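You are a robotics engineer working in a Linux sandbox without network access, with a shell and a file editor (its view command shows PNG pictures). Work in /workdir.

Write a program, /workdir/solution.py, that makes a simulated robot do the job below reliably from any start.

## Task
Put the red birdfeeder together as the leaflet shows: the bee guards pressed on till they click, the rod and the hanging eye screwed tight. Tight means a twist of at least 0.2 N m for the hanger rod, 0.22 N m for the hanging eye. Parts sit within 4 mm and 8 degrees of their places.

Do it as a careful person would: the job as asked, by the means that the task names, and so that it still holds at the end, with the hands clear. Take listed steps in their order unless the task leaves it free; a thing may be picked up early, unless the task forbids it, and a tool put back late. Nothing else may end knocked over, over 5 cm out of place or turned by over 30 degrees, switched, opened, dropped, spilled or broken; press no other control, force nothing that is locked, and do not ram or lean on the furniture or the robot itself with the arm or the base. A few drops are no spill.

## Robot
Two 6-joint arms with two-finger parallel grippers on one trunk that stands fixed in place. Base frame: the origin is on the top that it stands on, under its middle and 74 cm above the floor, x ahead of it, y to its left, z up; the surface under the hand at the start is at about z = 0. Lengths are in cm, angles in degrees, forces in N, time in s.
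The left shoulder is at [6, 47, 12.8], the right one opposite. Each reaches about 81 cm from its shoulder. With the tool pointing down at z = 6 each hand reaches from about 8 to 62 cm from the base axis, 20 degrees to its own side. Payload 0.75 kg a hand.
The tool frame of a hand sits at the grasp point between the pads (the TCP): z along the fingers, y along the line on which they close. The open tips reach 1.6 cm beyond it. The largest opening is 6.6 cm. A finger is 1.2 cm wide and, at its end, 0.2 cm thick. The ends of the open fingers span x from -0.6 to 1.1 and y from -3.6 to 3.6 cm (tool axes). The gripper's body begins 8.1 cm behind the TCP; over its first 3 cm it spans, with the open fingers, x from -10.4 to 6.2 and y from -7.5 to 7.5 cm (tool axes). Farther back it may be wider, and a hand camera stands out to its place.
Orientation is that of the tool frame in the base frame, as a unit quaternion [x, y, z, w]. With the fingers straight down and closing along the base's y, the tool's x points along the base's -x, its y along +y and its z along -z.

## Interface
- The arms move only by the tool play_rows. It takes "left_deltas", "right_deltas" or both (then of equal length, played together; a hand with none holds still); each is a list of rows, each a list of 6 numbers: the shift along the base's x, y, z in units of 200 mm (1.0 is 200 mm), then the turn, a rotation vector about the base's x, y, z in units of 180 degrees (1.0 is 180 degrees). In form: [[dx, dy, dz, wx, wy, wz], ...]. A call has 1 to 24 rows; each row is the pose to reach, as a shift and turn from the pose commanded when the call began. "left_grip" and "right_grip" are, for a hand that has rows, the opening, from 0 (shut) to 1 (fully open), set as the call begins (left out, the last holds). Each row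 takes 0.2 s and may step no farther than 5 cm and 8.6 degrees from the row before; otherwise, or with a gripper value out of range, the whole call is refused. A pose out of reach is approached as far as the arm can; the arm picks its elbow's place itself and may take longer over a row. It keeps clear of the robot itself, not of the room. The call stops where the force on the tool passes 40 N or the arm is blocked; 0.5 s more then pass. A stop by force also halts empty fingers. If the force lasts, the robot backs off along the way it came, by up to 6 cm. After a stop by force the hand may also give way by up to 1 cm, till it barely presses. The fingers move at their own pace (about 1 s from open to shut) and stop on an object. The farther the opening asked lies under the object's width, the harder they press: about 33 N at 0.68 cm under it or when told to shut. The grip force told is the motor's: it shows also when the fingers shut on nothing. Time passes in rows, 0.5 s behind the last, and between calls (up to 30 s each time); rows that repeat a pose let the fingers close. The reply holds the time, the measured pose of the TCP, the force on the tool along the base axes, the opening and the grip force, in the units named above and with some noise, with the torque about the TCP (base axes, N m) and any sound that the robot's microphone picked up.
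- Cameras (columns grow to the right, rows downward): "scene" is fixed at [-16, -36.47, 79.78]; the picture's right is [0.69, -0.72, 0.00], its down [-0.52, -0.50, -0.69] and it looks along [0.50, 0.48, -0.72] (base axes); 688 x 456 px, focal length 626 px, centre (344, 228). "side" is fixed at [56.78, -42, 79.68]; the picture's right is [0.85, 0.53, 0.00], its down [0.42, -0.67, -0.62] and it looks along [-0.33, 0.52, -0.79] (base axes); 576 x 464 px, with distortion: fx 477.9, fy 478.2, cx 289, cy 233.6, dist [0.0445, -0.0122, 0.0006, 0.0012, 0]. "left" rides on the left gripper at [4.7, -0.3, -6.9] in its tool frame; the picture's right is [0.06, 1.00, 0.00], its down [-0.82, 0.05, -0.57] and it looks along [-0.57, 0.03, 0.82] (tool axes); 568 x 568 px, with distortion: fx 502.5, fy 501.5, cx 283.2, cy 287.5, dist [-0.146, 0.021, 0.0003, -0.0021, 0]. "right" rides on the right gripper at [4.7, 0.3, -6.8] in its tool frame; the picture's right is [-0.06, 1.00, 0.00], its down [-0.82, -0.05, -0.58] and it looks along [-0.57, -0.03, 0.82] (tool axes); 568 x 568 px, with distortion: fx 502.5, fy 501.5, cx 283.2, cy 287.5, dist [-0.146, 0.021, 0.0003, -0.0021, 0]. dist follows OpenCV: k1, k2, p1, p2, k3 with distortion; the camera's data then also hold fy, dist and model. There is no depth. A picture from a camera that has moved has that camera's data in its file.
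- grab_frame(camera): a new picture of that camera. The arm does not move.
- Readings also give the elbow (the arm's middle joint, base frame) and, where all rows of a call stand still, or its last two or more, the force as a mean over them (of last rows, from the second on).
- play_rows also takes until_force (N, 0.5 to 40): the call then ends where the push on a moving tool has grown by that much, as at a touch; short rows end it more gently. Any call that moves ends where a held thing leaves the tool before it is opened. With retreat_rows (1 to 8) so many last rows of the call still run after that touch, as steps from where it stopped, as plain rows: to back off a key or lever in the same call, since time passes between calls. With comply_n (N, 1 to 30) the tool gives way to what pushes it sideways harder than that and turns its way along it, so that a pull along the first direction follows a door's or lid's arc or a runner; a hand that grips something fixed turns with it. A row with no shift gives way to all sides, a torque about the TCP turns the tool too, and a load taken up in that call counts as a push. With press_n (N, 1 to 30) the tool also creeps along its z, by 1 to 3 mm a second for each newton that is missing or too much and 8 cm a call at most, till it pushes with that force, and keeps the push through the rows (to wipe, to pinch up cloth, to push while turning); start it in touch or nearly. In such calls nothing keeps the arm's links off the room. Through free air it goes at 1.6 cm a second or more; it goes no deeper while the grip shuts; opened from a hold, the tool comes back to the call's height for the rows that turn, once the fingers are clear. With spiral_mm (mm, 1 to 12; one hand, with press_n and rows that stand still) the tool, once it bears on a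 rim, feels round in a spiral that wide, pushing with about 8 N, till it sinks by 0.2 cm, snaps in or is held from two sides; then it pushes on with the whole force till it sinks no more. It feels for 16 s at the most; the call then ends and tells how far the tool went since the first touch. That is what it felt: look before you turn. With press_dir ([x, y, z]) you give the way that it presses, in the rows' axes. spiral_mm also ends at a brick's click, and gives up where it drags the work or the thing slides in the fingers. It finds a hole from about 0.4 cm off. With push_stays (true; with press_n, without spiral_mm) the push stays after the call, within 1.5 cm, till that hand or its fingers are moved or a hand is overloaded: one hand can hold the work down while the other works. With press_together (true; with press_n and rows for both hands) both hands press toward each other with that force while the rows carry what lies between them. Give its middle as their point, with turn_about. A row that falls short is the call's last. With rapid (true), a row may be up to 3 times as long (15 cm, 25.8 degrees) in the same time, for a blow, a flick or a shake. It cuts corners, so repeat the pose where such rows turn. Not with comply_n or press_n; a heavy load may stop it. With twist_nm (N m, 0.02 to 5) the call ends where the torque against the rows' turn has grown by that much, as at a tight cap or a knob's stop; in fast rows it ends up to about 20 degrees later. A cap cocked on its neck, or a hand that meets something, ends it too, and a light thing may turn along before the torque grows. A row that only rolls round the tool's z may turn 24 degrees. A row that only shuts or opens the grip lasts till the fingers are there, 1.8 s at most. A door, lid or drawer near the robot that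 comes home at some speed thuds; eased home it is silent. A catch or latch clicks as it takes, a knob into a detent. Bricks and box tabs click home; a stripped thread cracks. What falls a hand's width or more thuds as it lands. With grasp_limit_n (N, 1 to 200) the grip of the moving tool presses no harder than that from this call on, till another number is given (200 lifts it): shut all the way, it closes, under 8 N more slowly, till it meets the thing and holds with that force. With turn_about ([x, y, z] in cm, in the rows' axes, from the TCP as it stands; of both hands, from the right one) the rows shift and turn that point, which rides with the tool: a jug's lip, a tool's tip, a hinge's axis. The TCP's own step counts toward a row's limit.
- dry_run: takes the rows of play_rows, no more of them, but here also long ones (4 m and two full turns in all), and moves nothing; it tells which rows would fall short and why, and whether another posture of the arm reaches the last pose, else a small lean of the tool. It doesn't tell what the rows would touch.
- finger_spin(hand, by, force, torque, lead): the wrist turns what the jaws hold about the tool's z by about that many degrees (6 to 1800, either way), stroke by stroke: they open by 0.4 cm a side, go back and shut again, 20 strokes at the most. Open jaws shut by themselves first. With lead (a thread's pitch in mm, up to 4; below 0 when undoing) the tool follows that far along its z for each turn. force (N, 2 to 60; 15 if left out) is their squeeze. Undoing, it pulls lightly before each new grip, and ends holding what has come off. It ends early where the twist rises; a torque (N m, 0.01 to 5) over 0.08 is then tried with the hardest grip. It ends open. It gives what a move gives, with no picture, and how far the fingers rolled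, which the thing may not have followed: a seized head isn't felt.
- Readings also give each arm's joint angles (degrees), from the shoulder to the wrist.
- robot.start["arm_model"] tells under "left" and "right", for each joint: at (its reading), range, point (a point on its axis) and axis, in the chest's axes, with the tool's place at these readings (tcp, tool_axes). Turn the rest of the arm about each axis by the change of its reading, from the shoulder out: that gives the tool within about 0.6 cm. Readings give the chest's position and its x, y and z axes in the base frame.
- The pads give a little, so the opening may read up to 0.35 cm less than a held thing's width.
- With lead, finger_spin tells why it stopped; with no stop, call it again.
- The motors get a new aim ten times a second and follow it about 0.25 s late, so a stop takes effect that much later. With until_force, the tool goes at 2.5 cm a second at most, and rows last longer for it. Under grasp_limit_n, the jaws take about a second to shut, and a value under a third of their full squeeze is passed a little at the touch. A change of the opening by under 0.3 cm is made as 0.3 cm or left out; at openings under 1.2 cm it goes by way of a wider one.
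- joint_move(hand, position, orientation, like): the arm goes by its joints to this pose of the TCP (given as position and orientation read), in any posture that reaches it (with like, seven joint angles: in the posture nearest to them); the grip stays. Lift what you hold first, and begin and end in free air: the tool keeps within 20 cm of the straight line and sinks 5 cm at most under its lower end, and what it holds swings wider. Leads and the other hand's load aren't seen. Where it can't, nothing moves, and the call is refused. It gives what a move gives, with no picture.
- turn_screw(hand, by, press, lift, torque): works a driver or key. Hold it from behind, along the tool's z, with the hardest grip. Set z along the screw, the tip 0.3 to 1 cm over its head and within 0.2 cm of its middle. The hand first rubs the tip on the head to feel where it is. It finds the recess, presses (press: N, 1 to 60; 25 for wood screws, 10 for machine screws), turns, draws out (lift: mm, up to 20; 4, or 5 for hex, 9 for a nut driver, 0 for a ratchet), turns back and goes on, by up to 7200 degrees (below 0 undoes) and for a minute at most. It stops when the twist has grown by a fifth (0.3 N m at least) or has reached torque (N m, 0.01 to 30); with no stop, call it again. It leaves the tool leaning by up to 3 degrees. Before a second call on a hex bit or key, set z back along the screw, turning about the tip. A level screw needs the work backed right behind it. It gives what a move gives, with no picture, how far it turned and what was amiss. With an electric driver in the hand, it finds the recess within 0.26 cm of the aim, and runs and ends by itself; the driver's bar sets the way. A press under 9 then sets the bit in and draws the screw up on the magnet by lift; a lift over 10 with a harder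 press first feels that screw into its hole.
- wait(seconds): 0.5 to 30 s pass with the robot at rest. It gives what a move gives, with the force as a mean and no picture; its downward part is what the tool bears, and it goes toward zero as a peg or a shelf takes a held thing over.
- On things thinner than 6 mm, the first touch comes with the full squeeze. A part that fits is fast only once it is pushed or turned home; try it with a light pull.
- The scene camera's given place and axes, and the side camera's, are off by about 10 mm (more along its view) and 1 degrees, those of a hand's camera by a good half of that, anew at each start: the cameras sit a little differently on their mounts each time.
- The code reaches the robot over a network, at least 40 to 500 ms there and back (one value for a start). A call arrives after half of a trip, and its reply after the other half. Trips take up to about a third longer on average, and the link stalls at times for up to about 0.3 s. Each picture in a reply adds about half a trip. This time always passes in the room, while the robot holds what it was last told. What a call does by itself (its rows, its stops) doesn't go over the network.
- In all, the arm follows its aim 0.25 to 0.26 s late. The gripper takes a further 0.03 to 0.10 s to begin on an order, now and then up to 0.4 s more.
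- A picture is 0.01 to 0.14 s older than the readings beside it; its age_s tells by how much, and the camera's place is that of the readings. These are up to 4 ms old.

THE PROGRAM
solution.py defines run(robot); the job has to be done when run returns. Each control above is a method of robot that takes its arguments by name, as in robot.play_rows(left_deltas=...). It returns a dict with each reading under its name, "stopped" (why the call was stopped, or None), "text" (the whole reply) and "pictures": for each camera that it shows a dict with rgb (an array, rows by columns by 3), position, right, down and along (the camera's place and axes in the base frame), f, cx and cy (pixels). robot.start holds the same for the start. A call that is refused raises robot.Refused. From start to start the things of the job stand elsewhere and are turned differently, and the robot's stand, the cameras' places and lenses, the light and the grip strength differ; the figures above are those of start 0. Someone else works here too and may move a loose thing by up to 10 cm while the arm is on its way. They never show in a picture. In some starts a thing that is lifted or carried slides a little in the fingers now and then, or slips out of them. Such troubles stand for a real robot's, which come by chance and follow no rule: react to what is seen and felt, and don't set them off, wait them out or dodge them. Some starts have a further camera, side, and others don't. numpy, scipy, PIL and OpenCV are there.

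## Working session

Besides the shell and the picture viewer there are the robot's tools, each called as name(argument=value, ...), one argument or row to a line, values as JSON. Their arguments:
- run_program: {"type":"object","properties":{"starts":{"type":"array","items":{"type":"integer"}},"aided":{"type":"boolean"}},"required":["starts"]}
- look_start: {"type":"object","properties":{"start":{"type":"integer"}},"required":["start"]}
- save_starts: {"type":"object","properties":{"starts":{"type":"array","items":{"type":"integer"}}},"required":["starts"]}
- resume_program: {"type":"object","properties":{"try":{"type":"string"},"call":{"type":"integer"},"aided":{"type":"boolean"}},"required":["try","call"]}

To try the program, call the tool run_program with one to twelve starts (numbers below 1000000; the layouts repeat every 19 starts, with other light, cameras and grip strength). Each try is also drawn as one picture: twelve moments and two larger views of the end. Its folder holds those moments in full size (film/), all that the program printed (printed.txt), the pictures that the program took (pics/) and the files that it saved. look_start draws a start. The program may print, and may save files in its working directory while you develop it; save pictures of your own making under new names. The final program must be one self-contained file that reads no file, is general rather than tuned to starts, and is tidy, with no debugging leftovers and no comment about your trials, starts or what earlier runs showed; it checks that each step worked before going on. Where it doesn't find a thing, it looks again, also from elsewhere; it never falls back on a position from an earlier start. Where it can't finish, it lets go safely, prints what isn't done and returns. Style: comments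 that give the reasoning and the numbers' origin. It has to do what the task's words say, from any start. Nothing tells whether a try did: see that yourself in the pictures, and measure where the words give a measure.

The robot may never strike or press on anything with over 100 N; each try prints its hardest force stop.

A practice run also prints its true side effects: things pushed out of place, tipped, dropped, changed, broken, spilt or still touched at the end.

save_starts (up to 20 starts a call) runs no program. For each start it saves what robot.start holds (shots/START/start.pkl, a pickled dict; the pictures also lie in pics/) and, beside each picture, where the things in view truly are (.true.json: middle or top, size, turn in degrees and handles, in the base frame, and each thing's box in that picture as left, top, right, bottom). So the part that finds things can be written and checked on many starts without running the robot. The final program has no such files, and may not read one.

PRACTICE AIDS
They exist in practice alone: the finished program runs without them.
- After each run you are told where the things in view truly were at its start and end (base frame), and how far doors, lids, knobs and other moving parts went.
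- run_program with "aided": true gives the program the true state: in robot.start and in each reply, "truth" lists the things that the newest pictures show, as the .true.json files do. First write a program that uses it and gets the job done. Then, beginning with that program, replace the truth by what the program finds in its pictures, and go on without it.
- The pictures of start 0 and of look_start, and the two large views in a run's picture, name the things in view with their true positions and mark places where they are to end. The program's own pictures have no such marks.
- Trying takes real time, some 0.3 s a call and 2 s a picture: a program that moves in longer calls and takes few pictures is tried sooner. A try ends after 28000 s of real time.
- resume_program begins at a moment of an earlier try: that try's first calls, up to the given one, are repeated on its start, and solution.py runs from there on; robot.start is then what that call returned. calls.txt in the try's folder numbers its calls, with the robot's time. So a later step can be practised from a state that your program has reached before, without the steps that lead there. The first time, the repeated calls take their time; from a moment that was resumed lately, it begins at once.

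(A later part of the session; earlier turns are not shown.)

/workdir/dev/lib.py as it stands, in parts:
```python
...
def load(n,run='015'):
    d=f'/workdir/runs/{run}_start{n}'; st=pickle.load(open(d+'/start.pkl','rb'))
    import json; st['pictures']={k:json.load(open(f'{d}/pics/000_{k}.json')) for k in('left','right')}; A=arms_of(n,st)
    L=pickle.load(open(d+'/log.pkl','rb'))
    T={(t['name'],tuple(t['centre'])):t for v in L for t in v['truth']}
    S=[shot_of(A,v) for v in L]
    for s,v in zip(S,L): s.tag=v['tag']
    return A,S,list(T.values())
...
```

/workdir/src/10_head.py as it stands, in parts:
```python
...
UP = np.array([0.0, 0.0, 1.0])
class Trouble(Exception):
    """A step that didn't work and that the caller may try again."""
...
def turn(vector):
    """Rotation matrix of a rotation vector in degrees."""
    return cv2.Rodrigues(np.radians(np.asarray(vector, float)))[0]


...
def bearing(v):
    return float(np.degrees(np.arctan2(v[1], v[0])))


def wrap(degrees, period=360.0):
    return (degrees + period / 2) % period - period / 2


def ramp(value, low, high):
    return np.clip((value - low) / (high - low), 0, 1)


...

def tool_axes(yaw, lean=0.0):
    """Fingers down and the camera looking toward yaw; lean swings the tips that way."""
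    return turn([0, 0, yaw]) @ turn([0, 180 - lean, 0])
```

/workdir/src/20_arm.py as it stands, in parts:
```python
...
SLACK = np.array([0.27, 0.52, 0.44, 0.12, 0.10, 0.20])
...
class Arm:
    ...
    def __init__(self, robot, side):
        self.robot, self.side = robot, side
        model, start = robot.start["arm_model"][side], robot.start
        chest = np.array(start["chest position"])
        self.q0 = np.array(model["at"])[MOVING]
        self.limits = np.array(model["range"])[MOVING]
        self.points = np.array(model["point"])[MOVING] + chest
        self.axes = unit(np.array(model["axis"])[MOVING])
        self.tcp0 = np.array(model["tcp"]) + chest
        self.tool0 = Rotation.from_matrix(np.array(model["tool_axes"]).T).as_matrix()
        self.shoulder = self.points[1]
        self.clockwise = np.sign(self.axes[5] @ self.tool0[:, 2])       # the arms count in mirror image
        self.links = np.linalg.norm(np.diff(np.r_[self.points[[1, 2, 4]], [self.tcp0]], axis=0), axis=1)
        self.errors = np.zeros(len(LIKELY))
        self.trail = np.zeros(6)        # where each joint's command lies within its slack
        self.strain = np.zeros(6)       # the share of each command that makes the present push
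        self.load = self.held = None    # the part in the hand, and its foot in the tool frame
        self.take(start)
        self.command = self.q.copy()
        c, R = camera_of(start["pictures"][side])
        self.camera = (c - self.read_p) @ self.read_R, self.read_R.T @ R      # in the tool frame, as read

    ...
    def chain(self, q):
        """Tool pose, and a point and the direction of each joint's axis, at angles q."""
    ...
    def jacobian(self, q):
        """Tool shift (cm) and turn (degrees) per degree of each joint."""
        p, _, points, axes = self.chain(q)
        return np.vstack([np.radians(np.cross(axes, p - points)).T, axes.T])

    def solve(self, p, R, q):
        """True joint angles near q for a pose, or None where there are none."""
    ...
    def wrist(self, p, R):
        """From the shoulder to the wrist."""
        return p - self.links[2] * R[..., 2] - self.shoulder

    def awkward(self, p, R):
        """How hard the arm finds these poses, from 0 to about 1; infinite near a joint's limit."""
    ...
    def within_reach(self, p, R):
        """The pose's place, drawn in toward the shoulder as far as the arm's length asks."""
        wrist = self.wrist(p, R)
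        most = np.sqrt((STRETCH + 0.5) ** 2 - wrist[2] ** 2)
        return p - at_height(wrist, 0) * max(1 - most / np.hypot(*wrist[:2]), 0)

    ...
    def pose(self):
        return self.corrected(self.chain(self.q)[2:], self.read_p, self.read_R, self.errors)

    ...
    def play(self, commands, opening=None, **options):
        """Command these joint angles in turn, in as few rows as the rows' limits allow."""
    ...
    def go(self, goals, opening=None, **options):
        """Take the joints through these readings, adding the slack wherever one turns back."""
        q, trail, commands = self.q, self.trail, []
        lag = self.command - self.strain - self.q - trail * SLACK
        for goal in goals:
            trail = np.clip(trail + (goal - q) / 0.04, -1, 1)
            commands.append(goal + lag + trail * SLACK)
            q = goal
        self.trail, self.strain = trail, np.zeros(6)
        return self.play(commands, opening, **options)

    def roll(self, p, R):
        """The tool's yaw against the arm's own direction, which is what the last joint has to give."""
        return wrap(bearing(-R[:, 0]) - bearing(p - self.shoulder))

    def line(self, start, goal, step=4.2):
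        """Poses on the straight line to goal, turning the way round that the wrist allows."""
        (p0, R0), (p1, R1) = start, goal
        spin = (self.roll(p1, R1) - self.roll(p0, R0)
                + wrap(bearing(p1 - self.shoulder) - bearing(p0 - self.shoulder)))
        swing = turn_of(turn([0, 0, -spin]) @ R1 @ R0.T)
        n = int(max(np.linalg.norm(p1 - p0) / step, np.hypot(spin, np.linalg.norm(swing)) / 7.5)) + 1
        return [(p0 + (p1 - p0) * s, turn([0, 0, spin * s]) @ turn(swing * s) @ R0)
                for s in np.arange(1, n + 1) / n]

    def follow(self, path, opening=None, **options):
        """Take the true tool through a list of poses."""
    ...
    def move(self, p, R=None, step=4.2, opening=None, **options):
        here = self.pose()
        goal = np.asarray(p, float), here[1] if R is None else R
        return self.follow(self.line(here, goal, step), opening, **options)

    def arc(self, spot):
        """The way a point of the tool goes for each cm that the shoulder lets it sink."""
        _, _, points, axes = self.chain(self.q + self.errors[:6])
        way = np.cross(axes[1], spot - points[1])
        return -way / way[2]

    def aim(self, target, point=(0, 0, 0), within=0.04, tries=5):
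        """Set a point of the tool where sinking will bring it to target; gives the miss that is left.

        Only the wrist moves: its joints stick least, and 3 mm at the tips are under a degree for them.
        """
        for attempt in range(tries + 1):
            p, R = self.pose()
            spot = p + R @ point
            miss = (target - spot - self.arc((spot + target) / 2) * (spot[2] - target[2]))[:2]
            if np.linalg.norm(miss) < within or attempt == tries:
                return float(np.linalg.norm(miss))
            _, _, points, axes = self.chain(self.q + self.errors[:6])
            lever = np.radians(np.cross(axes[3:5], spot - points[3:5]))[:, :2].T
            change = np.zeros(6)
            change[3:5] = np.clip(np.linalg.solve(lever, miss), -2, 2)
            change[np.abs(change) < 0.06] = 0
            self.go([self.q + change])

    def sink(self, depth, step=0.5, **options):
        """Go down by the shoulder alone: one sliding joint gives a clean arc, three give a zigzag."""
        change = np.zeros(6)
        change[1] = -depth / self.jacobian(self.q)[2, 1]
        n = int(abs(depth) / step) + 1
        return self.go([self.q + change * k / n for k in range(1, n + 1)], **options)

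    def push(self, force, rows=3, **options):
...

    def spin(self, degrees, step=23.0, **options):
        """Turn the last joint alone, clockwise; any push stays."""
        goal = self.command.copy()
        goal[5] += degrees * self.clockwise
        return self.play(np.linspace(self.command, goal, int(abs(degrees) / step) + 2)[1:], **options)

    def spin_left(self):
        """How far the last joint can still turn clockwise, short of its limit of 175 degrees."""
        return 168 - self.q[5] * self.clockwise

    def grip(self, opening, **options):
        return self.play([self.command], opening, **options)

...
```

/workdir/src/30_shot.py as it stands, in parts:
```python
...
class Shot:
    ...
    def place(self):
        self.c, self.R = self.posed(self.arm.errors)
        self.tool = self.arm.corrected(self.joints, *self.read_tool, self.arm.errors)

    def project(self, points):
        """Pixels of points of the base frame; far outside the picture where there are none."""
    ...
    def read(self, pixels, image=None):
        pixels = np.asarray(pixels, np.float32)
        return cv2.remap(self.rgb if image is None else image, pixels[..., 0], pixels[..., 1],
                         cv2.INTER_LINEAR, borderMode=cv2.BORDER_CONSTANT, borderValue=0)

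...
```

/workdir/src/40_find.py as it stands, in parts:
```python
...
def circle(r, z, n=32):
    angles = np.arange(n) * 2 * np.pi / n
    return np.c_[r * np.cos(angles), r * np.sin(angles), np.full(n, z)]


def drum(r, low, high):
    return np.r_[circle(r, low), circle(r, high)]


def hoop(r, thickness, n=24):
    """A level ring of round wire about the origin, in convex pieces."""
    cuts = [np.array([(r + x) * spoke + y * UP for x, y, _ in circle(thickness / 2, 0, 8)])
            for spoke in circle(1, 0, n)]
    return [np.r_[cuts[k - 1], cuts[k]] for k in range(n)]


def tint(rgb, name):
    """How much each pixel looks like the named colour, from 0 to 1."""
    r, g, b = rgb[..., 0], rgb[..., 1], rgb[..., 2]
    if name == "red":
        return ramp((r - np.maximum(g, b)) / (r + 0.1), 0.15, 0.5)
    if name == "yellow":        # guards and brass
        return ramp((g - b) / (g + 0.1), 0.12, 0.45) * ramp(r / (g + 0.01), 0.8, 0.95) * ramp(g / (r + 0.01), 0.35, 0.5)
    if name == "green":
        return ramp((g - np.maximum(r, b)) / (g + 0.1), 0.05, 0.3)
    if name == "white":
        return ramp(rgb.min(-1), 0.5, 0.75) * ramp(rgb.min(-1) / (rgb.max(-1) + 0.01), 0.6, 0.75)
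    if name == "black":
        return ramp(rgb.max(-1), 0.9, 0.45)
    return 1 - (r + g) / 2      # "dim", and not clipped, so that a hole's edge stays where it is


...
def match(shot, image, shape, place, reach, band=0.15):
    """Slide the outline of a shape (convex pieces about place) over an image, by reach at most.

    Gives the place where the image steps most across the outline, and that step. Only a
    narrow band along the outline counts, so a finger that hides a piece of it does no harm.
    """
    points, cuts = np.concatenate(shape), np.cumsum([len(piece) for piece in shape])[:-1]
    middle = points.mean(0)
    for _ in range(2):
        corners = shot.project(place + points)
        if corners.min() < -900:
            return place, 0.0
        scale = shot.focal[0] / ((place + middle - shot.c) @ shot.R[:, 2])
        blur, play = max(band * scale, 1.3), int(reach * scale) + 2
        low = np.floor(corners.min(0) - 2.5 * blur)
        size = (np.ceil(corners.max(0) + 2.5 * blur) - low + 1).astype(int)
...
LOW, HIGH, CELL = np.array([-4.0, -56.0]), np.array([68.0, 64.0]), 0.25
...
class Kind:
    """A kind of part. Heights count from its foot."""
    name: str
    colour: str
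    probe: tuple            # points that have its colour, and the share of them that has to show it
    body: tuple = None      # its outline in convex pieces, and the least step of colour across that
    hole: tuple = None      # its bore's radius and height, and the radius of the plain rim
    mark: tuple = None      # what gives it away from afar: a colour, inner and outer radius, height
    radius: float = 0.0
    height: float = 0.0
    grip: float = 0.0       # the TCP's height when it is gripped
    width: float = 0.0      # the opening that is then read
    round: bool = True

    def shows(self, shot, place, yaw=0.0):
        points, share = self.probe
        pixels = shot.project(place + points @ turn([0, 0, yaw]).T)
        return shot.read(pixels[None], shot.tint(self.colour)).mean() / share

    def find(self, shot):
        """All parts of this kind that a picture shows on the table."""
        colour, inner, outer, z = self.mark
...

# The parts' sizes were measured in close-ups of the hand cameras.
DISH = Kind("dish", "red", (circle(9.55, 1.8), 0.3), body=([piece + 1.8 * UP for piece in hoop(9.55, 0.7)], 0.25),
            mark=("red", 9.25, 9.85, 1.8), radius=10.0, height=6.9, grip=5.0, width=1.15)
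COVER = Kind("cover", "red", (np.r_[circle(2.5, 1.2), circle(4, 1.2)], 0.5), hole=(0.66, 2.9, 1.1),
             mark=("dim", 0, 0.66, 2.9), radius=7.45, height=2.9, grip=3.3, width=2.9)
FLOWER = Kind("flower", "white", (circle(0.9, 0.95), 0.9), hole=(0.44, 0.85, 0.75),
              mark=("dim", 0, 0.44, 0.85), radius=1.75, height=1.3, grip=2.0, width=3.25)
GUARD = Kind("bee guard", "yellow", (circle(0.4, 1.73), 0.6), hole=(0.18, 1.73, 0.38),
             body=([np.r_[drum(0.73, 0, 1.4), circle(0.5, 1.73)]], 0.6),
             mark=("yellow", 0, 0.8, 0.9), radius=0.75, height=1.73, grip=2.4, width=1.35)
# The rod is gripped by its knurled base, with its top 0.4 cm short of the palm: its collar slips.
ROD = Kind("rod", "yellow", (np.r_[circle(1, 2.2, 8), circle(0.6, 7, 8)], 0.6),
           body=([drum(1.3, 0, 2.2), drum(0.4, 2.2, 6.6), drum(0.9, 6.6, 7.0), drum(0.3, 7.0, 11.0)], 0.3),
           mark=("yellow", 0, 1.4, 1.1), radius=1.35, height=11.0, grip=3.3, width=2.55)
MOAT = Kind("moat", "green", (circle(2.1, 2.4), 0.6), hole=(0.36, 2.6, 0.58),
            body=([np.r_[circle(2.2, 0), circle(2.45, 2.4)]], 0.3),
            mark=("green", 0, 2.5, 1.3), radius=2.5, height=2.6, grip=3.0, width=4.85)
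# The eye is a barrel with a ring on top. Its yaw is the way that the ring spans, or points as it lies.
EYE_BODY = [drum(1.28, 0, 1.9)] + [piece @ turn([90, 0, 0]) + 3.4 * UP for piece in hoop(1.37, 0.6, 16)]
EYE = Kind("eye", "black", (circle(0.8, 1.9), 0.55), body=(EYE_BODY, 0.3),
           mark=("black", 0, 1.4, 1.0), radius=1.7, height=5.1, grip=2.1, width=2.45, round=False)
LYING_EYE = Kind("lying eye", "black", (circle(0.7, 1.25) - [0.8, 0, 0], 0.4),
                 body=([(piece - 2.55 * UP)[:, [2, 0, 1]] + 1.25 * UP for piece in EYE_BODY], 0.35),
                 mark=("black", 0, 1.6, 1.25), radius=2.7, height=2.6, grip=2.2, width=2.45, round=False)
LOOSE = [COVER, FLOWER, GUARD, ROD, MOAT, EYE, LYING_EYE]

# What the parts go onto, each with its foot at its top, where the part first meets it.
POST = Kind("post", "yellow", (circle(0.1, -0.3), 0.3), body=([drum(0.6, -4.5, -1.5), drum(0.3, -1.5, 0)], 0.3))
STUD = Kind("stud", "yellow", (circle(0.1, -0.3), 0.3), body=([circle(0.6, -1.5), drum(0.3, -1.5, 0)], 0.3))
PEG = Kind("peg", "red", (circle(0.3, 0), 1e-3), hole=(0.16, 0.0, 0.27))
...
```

```bash
cd /workdir
python - <<'E'
s=open('src/20_arm.py').read()
s=s.replace('''        self.strain = np.zeros(6)       # the share of each command that makes the present push
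''','''        self.sag = np.zeros(6)          # the share of each command that bears the arm's weight
        self.strain = np.zeros(6)       # and the share that makes the present push
''')
s=s.replace('''        lag = self.command - self.strain - self.q - trail * SLACK
        for goal in goals:
            trail = np.clip(trail + (goal - q) / 0.04, -1, 1)
            commands.append(goal + lag + trail * SLACK)''','''        self.sag = self.command - self.strain - self.q - trail * SLACK
        for goal in goals:
            trail = np.clip(trail + (goal - q) / 0.04, -1, 1)
            commands.append(goal + self.sag + trail * SLACK)''')
s=s.replace('''        spin = (self.roll(p1, R1) - self.roll(p0, R0)
                + wrap(bearing(p1 - self.shoulder) - bearing(p0 - self.shoulder)))
''','''        roll = self.roll(p1, R1) - self.roll(p0, R0)
        spin = (wrap(roll) if abs(roll) > 345 else roll) + wrap(bearing(p1 - self.shoulder) - bearing(p0 - self.shoulder))
''')
s=s.replace('''    def arc(self, spot):''','''    def spot(self, point):
        p, R = self.pose()
        return p + R @ point

    def arc(self, spot):''')
s=s.replace('''            p, R = self.pose()
            spot = p + R @ point
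            miss''','''            spot = self.spot(point)
            miss''')
s=s.replace('''    def sink(self, depth, step=0.5, **options):
        """Go down by the shoulder alone: one sliding joint gives a clean arc, three give a zigzag."""
        change = np.zeros(6)
        change[1] = -depth / self.jacobian(self.q)[2, 1]
        n = int(abs(depth) / step) + 1
        return self.go([self.q + change * k / n for k in range(1, n + 1)], **options)
''','''    def sink(self, point, z):
        """Lower a point of the tool to z; gives how far above z it ends.

        Only the shoulder moves: one sliding joint gives a clean arc, three give a zigzag.
        """
        depth, change = self.spot(point)[2] - z, np.zeros(6)
        change[1] = -depth / self.jacobian(self.q)[2, 1]
        n = int(abs(depth) / 0.5) + 1
        self.go([self.q + change * k / n for k in range(1, n + 1)])
        return self.spot(point)[2] - z

    def approach(self, target, point, R, within, opening=None):
        """Bring a point of the tool 0.5 cm over target, so that it sinks onto it with the axes R."""
        q = self.solve(target - R @ point, R, self.q + self.errors[:6])
        if q is None:
            raise Trouble("a pose is out of reach")
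        q[1] += 1.1 / self.jacobian(q)[2, 1]        # a move lands up to 0.5 cm low
        self.move(*self.chain(q)[:2], step=2.0, opening=opening)
        self.sink(point, target[2] + 0.5)
        return self.aim(target, point, within)
''')
s=s.replace('''    def spin(self, degrees''','''    def ease(self):
        """Stop pushing, where the tool has got to."""
        self.strain, self.trail = np.zeros(6), np.zeros(6)
        self.play(np.linspace(self.command, self.q + self.sag, 3)[1:])

    def spin(self, degrees''')
s=s.replace("return 168 - self.q[5] * self.clockwise","return 165 - self.q[5] * self.clockwise")
s=s.replace('''        return self.follow(self.line(here, goal, step), opening, **options)
''','''        return self.follow(self.line(here, goal, step), opening, **options)
''')
open('src/20_arm.py','w').write(s)

s=open('src/40_find.py').read()
s=s.replace('''        return ramp(rgb.max(-1), 0.9, 0.45)
''','''        return ramp(rgb.max(-1), 0.9, 0.45) * ramp(np.ptp(rgb, axis=-1) / (rgb.max(-1) + 0.1), 0.45, 0.25)
''')
s=s.replace('''    points, cuts = np.concatenate(shape), np.cumsum([len(piece) for piece in shape])[:-1]
''','''    shape = [piece for piece in shape if shot.project(place + piece).min() > -900]
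    if not shape:
        return place, 0.0
    points, cuts = np.concatenate(shape), np.cumsum([len(piece) for piece in shape])[:-1]
''')
s=s.replace('''    grip: float = 0.0       # the TCP's height when it is gripped
    width: float = 0.0      # the opening that is then read
    round: bool = True
''','''    grip: tuple = (0, 0)    # where it is gripped: how far along its yaw, and how high
    pad: tuple = (0.3, 0, 1.2)      # the point of the tool that goes there: the pads' middle, near the tips
    width: float = 0.0      # the opening that is then read
    lean: tuple = (-24, 24)         # how far the hand may lean with it
    round: bool = True

    @property
    def opening(self):
        return min(self.width + 2.2, 6.6)
''')
i=s.index('# The parts\' sizes were measured')
s=s[:i]+'''# The parts' sizes were measured in close-ups of the hand cameras.
DISH = Kind("dish", "red", (circle(9.55, 1.8), 0.3), body=([piece + 1.8 * UP for piece in hoop(9.55, 0.7)], 0.25),
            mark=("red", 9.25, 9.85, 1.8), radius=10.0, height=6.9, grip=(0, 3.8), width=1.15, lean=(-16, 16))
# Leaning back, the camera could not see past the cover.
COVER = Kind("cover", "red", (np.r_[circle(2.5, 1.2), circle(4, 1.2)], 0.5), hole=(0.66, 2.9, 1.1),
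             mark=("dim", 0, 0.66, 2.9), radius=7.45, height=2.9, grip=(0, 2.1), width=2.9, lean=(0, 8))
FLOWER = Kind("flower", "white", (circle(0.9, 0.95), 0.9), hole=(0.44, 0.85, 0.75),
              mark=("dim", 0, 0.44, 0.85), radius=1.75, height=1.3, grip=(0, 0.8), width=3.25)
GUARD = Kind("bee guard", "yellow", (circle(0.4, 1.73), 0.6), hole=(0.18, 1.73, 0.38),
             body=([np.r_[drum(0.73, 0, 1.4), circle(0.5, 1.73)]], 0.6),
             mark=("yellow", 0, 0.8, 0.9), radius=0.75, height=1.73, grip=(0, 1.2), width=1.35, lean=(-16, 16))
# The rod is gripped by its knurled base, with its top 0.4 cm short of the palm: its collar slips.
# What is screwed has to lie on the wrist's axis.
ROD = Kind("rod", "yellow", (np.r_[circle(1, 2.2, 8), circle(0.6, 7, 8)], 0.6),
           body=([drum(1.3, 0, 2.2), drum(0.4, 2.2, 6.6), drum(0.9, 6.6, 7.0), drum(0.3, 7.0, 11.0)], 0.3),
           mark=("yellow", 0, 1.4, 1.1), radius=1.35, height=11.0, grip=(0, 2.1), pad=(0, 0, 1.2), width=2.55, lean=(0, 0))
MOAT = Kind("moat", "green", (circle(2.1, 2.4), 0.6), hole=(0.36, 2.6, 0.58),
            body=([np.r_[circle(2.2, 0), circle(2.45, 2.4)]], 0.3),
            mark=("green", 0, 2.5, 1.3), radius=2.5, height=2.6, grip=(0, 1.8), width=4.85)
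# The eye is a barrel with a ring on top. Its yaw is the way that the ring spans, or points as it lies.
EYE_BODY = [drum(1.28, 0, 1.9)] + [piece @ turn([90, 0, 0]) + 3.4 * UP for piece in hoop(1.37, 0.6, 16)]
EYE = Kind("eye", "black", (circle(0.8, 1.9), 0.55), body=(EYE_BODY, 0.3), mark=("black", 0, 1.4, 1.0),
           radius=1.7, height=5.1, grip=(0, 0.9), pad=(0, 0, 1.2), width=2.45, lean=(0, 0), round=False)
LYING_EYE = Kind("eye", "black", (circle(0.7, 1.25) - [0.8, 0, 0], 0.4),
                 body=([(piece - 2.55 * UP)[:, [2, 0, 1]] + 1.25 * UP for piece in EYE_BODY], 0.35),
                 mark=("black", 0, 1.6, 1.25), radius=2.7, height=2.6, grip=(0.85, 1.25), pad=(0.2, 0, 0.7),
                 width=3.2, round=False)

'''+s[s.index('# What the parts go onto'):]
open('src/40_find.py','w').write(s)
s=open('src/10_head.py').read()
s=s.replace('''def tool_axes(''','''def least(costs):
    """The index of the lowest cost."""
    return np.unravel_index(np.argmin(costs), np.shape(costs))


def tool_axes(''')
open('src/10_head.py','w').write(s)
E
cat > src/60_room.py <<'E'


# ------------------------------------------------------------ room for the hands

# The ways to hold the hand that are tried, by lean and yaw.
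LEANS, YAWS = np.arange(-24, 25, 8), np.arange(0, 360, 15)
AXES = np.array([[tool_axes(yaw, lean) for yaw in YAWS] for lean in LEANS])
# The hand's underside as points of the tool frame, each with the radius that it stands for:
# the box that the robot's description gives for the body, the camera, and the wrist.
BODY = np.array([(x, y, -8.1, 2.0) for x in np.linspace(-8.4, 4.2, 5) for y in np.linspace(-5.5, 5.5, 5)]
                + [(4.7, 0, -5.5, 2.5), (0, 0, -14, 7), (0, 0, -20, 5)])
MAST = 3.0      # the radius of the scene camera's mast, which rises at the origin and leans back


def hand(opening, load=None):
    fingers = [(0.25, side * (opening / 2 + out), z, r) for side in (-1, 1)
               for out, z, r in ((-0.3, 1.6, 0.8), (0.3, -1, 1.0), (0.9, -4.5, 1.7))]
    foot = [(0, 0, load.pad[2] + load.grip[1], load.radius)] if load else []
    return np.r_[BODY, fingers + foot]


def grasp(kind, R):
    """From where a part stands to the TCP that grips it. Leaning tips dip, so they are set higher."""
    return (kind.grip[1] + 0.4 * abs(R[..., 2, :1])) * UP - R @ kind.pad


def hover(kind, R):
    """From that grip back along the fingers, till the tips are well over the part."""
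    return -R[..., 2] * max(5.0, kind.height + 2.8 - kind.grip[1] - kind.pad[2])


class Room:
    """What stands where, and which poses and ways that leaves to the hands."""

    def __init__(self, arms):
        self.parts = []             # the dish, and whatever is still loose
        self.top = DISH.height      # how tall the feeder has grown
        self.walls = [(x, 0, MAST, 80) for x in (0, -4, -8)] + [(*arm.shoulder[:2], 7, 16) for arm in arms]
        self.feet = [(0, 0, 4.5, 4)] + [(*arm.shoulder[:2], 11, 2.5) for arm in arms]
        self.ground = circle(4.5, 0, 12)[:, :2]
        self.fence = np.array([[0, 0, -99.0]])

    def add(self, part):
        """A new part; the ground between the parts is taken to be bare of other things."""
        self.parts.append(part)
        hull = ConvexHull(np.r_[self.ground, (part.place + circle(part.kind.radius, 0, 12))[:, :2]])
        self.ground, self.fence = hull.points[hull.vertices], hull.equations

    def things(self, without=()):
        """What stands on the table as upright cylinders: x, y, radius and height."""
        rows = list(self.feet)
        for part in self.parts:
            if part not in without:
                sizes = [(part.kind.radius, part.kind.height)]
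                if part.kind is DISH:       # the perch ring, the cover with its guards, and the middle
                    sizes = [(DISH.radius, 2.7), (COVER.radius, 6.4), (MOAT.radius, self.top)]
                rows += [(*part.place[:2], r, h) for r, h in sizes]
        return rows

    def trespass(self, points, radii):
        """How far a hand dips into what may stand around the parts' ground.

        That is clutter of up to 8 cm, and at the far side the leaflet, 27 cm high and leaning back at 60 degrees.
        """
        out = points[..., :2] @ self.fence[:, :2].T + self.fence[:, 2] + radii[:, None] - 1.5
        height = np.minimum(1.73 * out, np.where(self.fence[:, 0] > 0.3, 27, 8)).max(-1)
        return np.maximum(height - points[..., 2], 0).max(-1)

    def cost(self, arm, p, R, shape, without=()):
        """How unwelcome these poses are to a hand of this shape: about 1 is fine, infinite is impossible."""
        cost = arm.awkward(p, R)
        can = np.isfinite(cost)
        points = p[can][:, None] + shape[:, :3] @ np.broadcast_to(R, p.shape + (3,))[can].transpose(0, 2, 1)
        gap = np.full(len(points), np.inf)
        for x, y, r, h in self.things(without) + self.walls:
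            side = np.hypot(points[..., 0] - x, points[..., 1] - y) - r - shape[:, 3]
            gap = np.minimum(gap, np.maximum(side, points[..., 2] - h).min(-1))
        cost[can] += np.where(gap > 0, 2 * ramp(gap, 1.5, 0) ** 2, np.inf) + 0.3 * self.trespass(points, shape[:, 3])
        return cost

    def holds(self, arm, kind, spots, without, axes=AXES):
        """The cost of gripping a part, or of letting it go, by spot, lean and yaw."""
        p, shape = spots[:, None, None] + grasp(kind, axes), hand(kind.opening)
        cost = np.maximum(self.cost(arm, p, axes, shape, without), self.cost(arm, p + hover(kind, axes), axes, shape, without))
        if axes is AXES:
            cost += np.where((LEANS >= kind.lean[0]) & (LEANS <= kind.lean[1]), abs(LEANS) / 20, np.inf)[:, None]
        return cost

    def free(self, radius, without, gap=1.0, step=2.0):
        """Spots of the parts' ground where there is room for something of this radius."""
        spots = np.mgrid[LOW[0]:HIGH[0]:step, LOW[1]:HIGH[1]:step, :1].reshape(3, -1).T
        room = (spots[:, :2] @ self.fence[:, :2].T + self.fence[:, 2]).max(1) < -radius
        for x, y, r, _ in self.things(without):
            room &= np.hypot(spots[:, 0] - x, spots[:, 1] - y) > r + radius + gap
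        return spots[room]

    def way(self, arm, goal):
        """The straight line to a pose, bent round the mast and lifted over things just as far as needed.

        A load goes slower and low, so that it would not fall far.
        """
        def spread(need):       # a detour is complete one step early, and grows by 2.5 cm a step
            steps = abs(np.arange(len(need))[:, None] - np.arange(len(need)))
            return np.maximum(need - 2.5 * np.maximum(steps - 1, 0), 0).max(1)

        shape, stride = hand(max(arm.width, 4.0), arm.load), 2.6 if arm.load else 4.2
        p, R = map(np.array, zip(arm.pose(), *arm.line(arm.pose(), goal, stride)))
        points, radii = p[:, None] + shape[:, :3] @ R.transpose(0, 2, 1), shape[:, 3]
        across = (MAST + radii + 1.5) ** 2 - points[..., 1] ** 2
        ahead = spread(np.where(across > 0, np.sqrt(abs(across)) - points[..., 0], 0).max(1))
        points[..., 0] += ahead[:, None]
        need = self.trespass(points, radii)
        for x, y, r, h in self.things():
            near = np.hypot(points[..., 0] - x, points[..., 1] - y) < r + radii + 1.5
            need = np.maximum(need, np.where(near, h + 1.2 - points[..., 2], 0).max(1))
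        p += np.c_[ahead, np.zeros(len(p)), spread(need)]
        return [(arm.within_reach(a, b), b) for a, b in zip(p, R)] + [goal]
E
```

```text
(no output)
```

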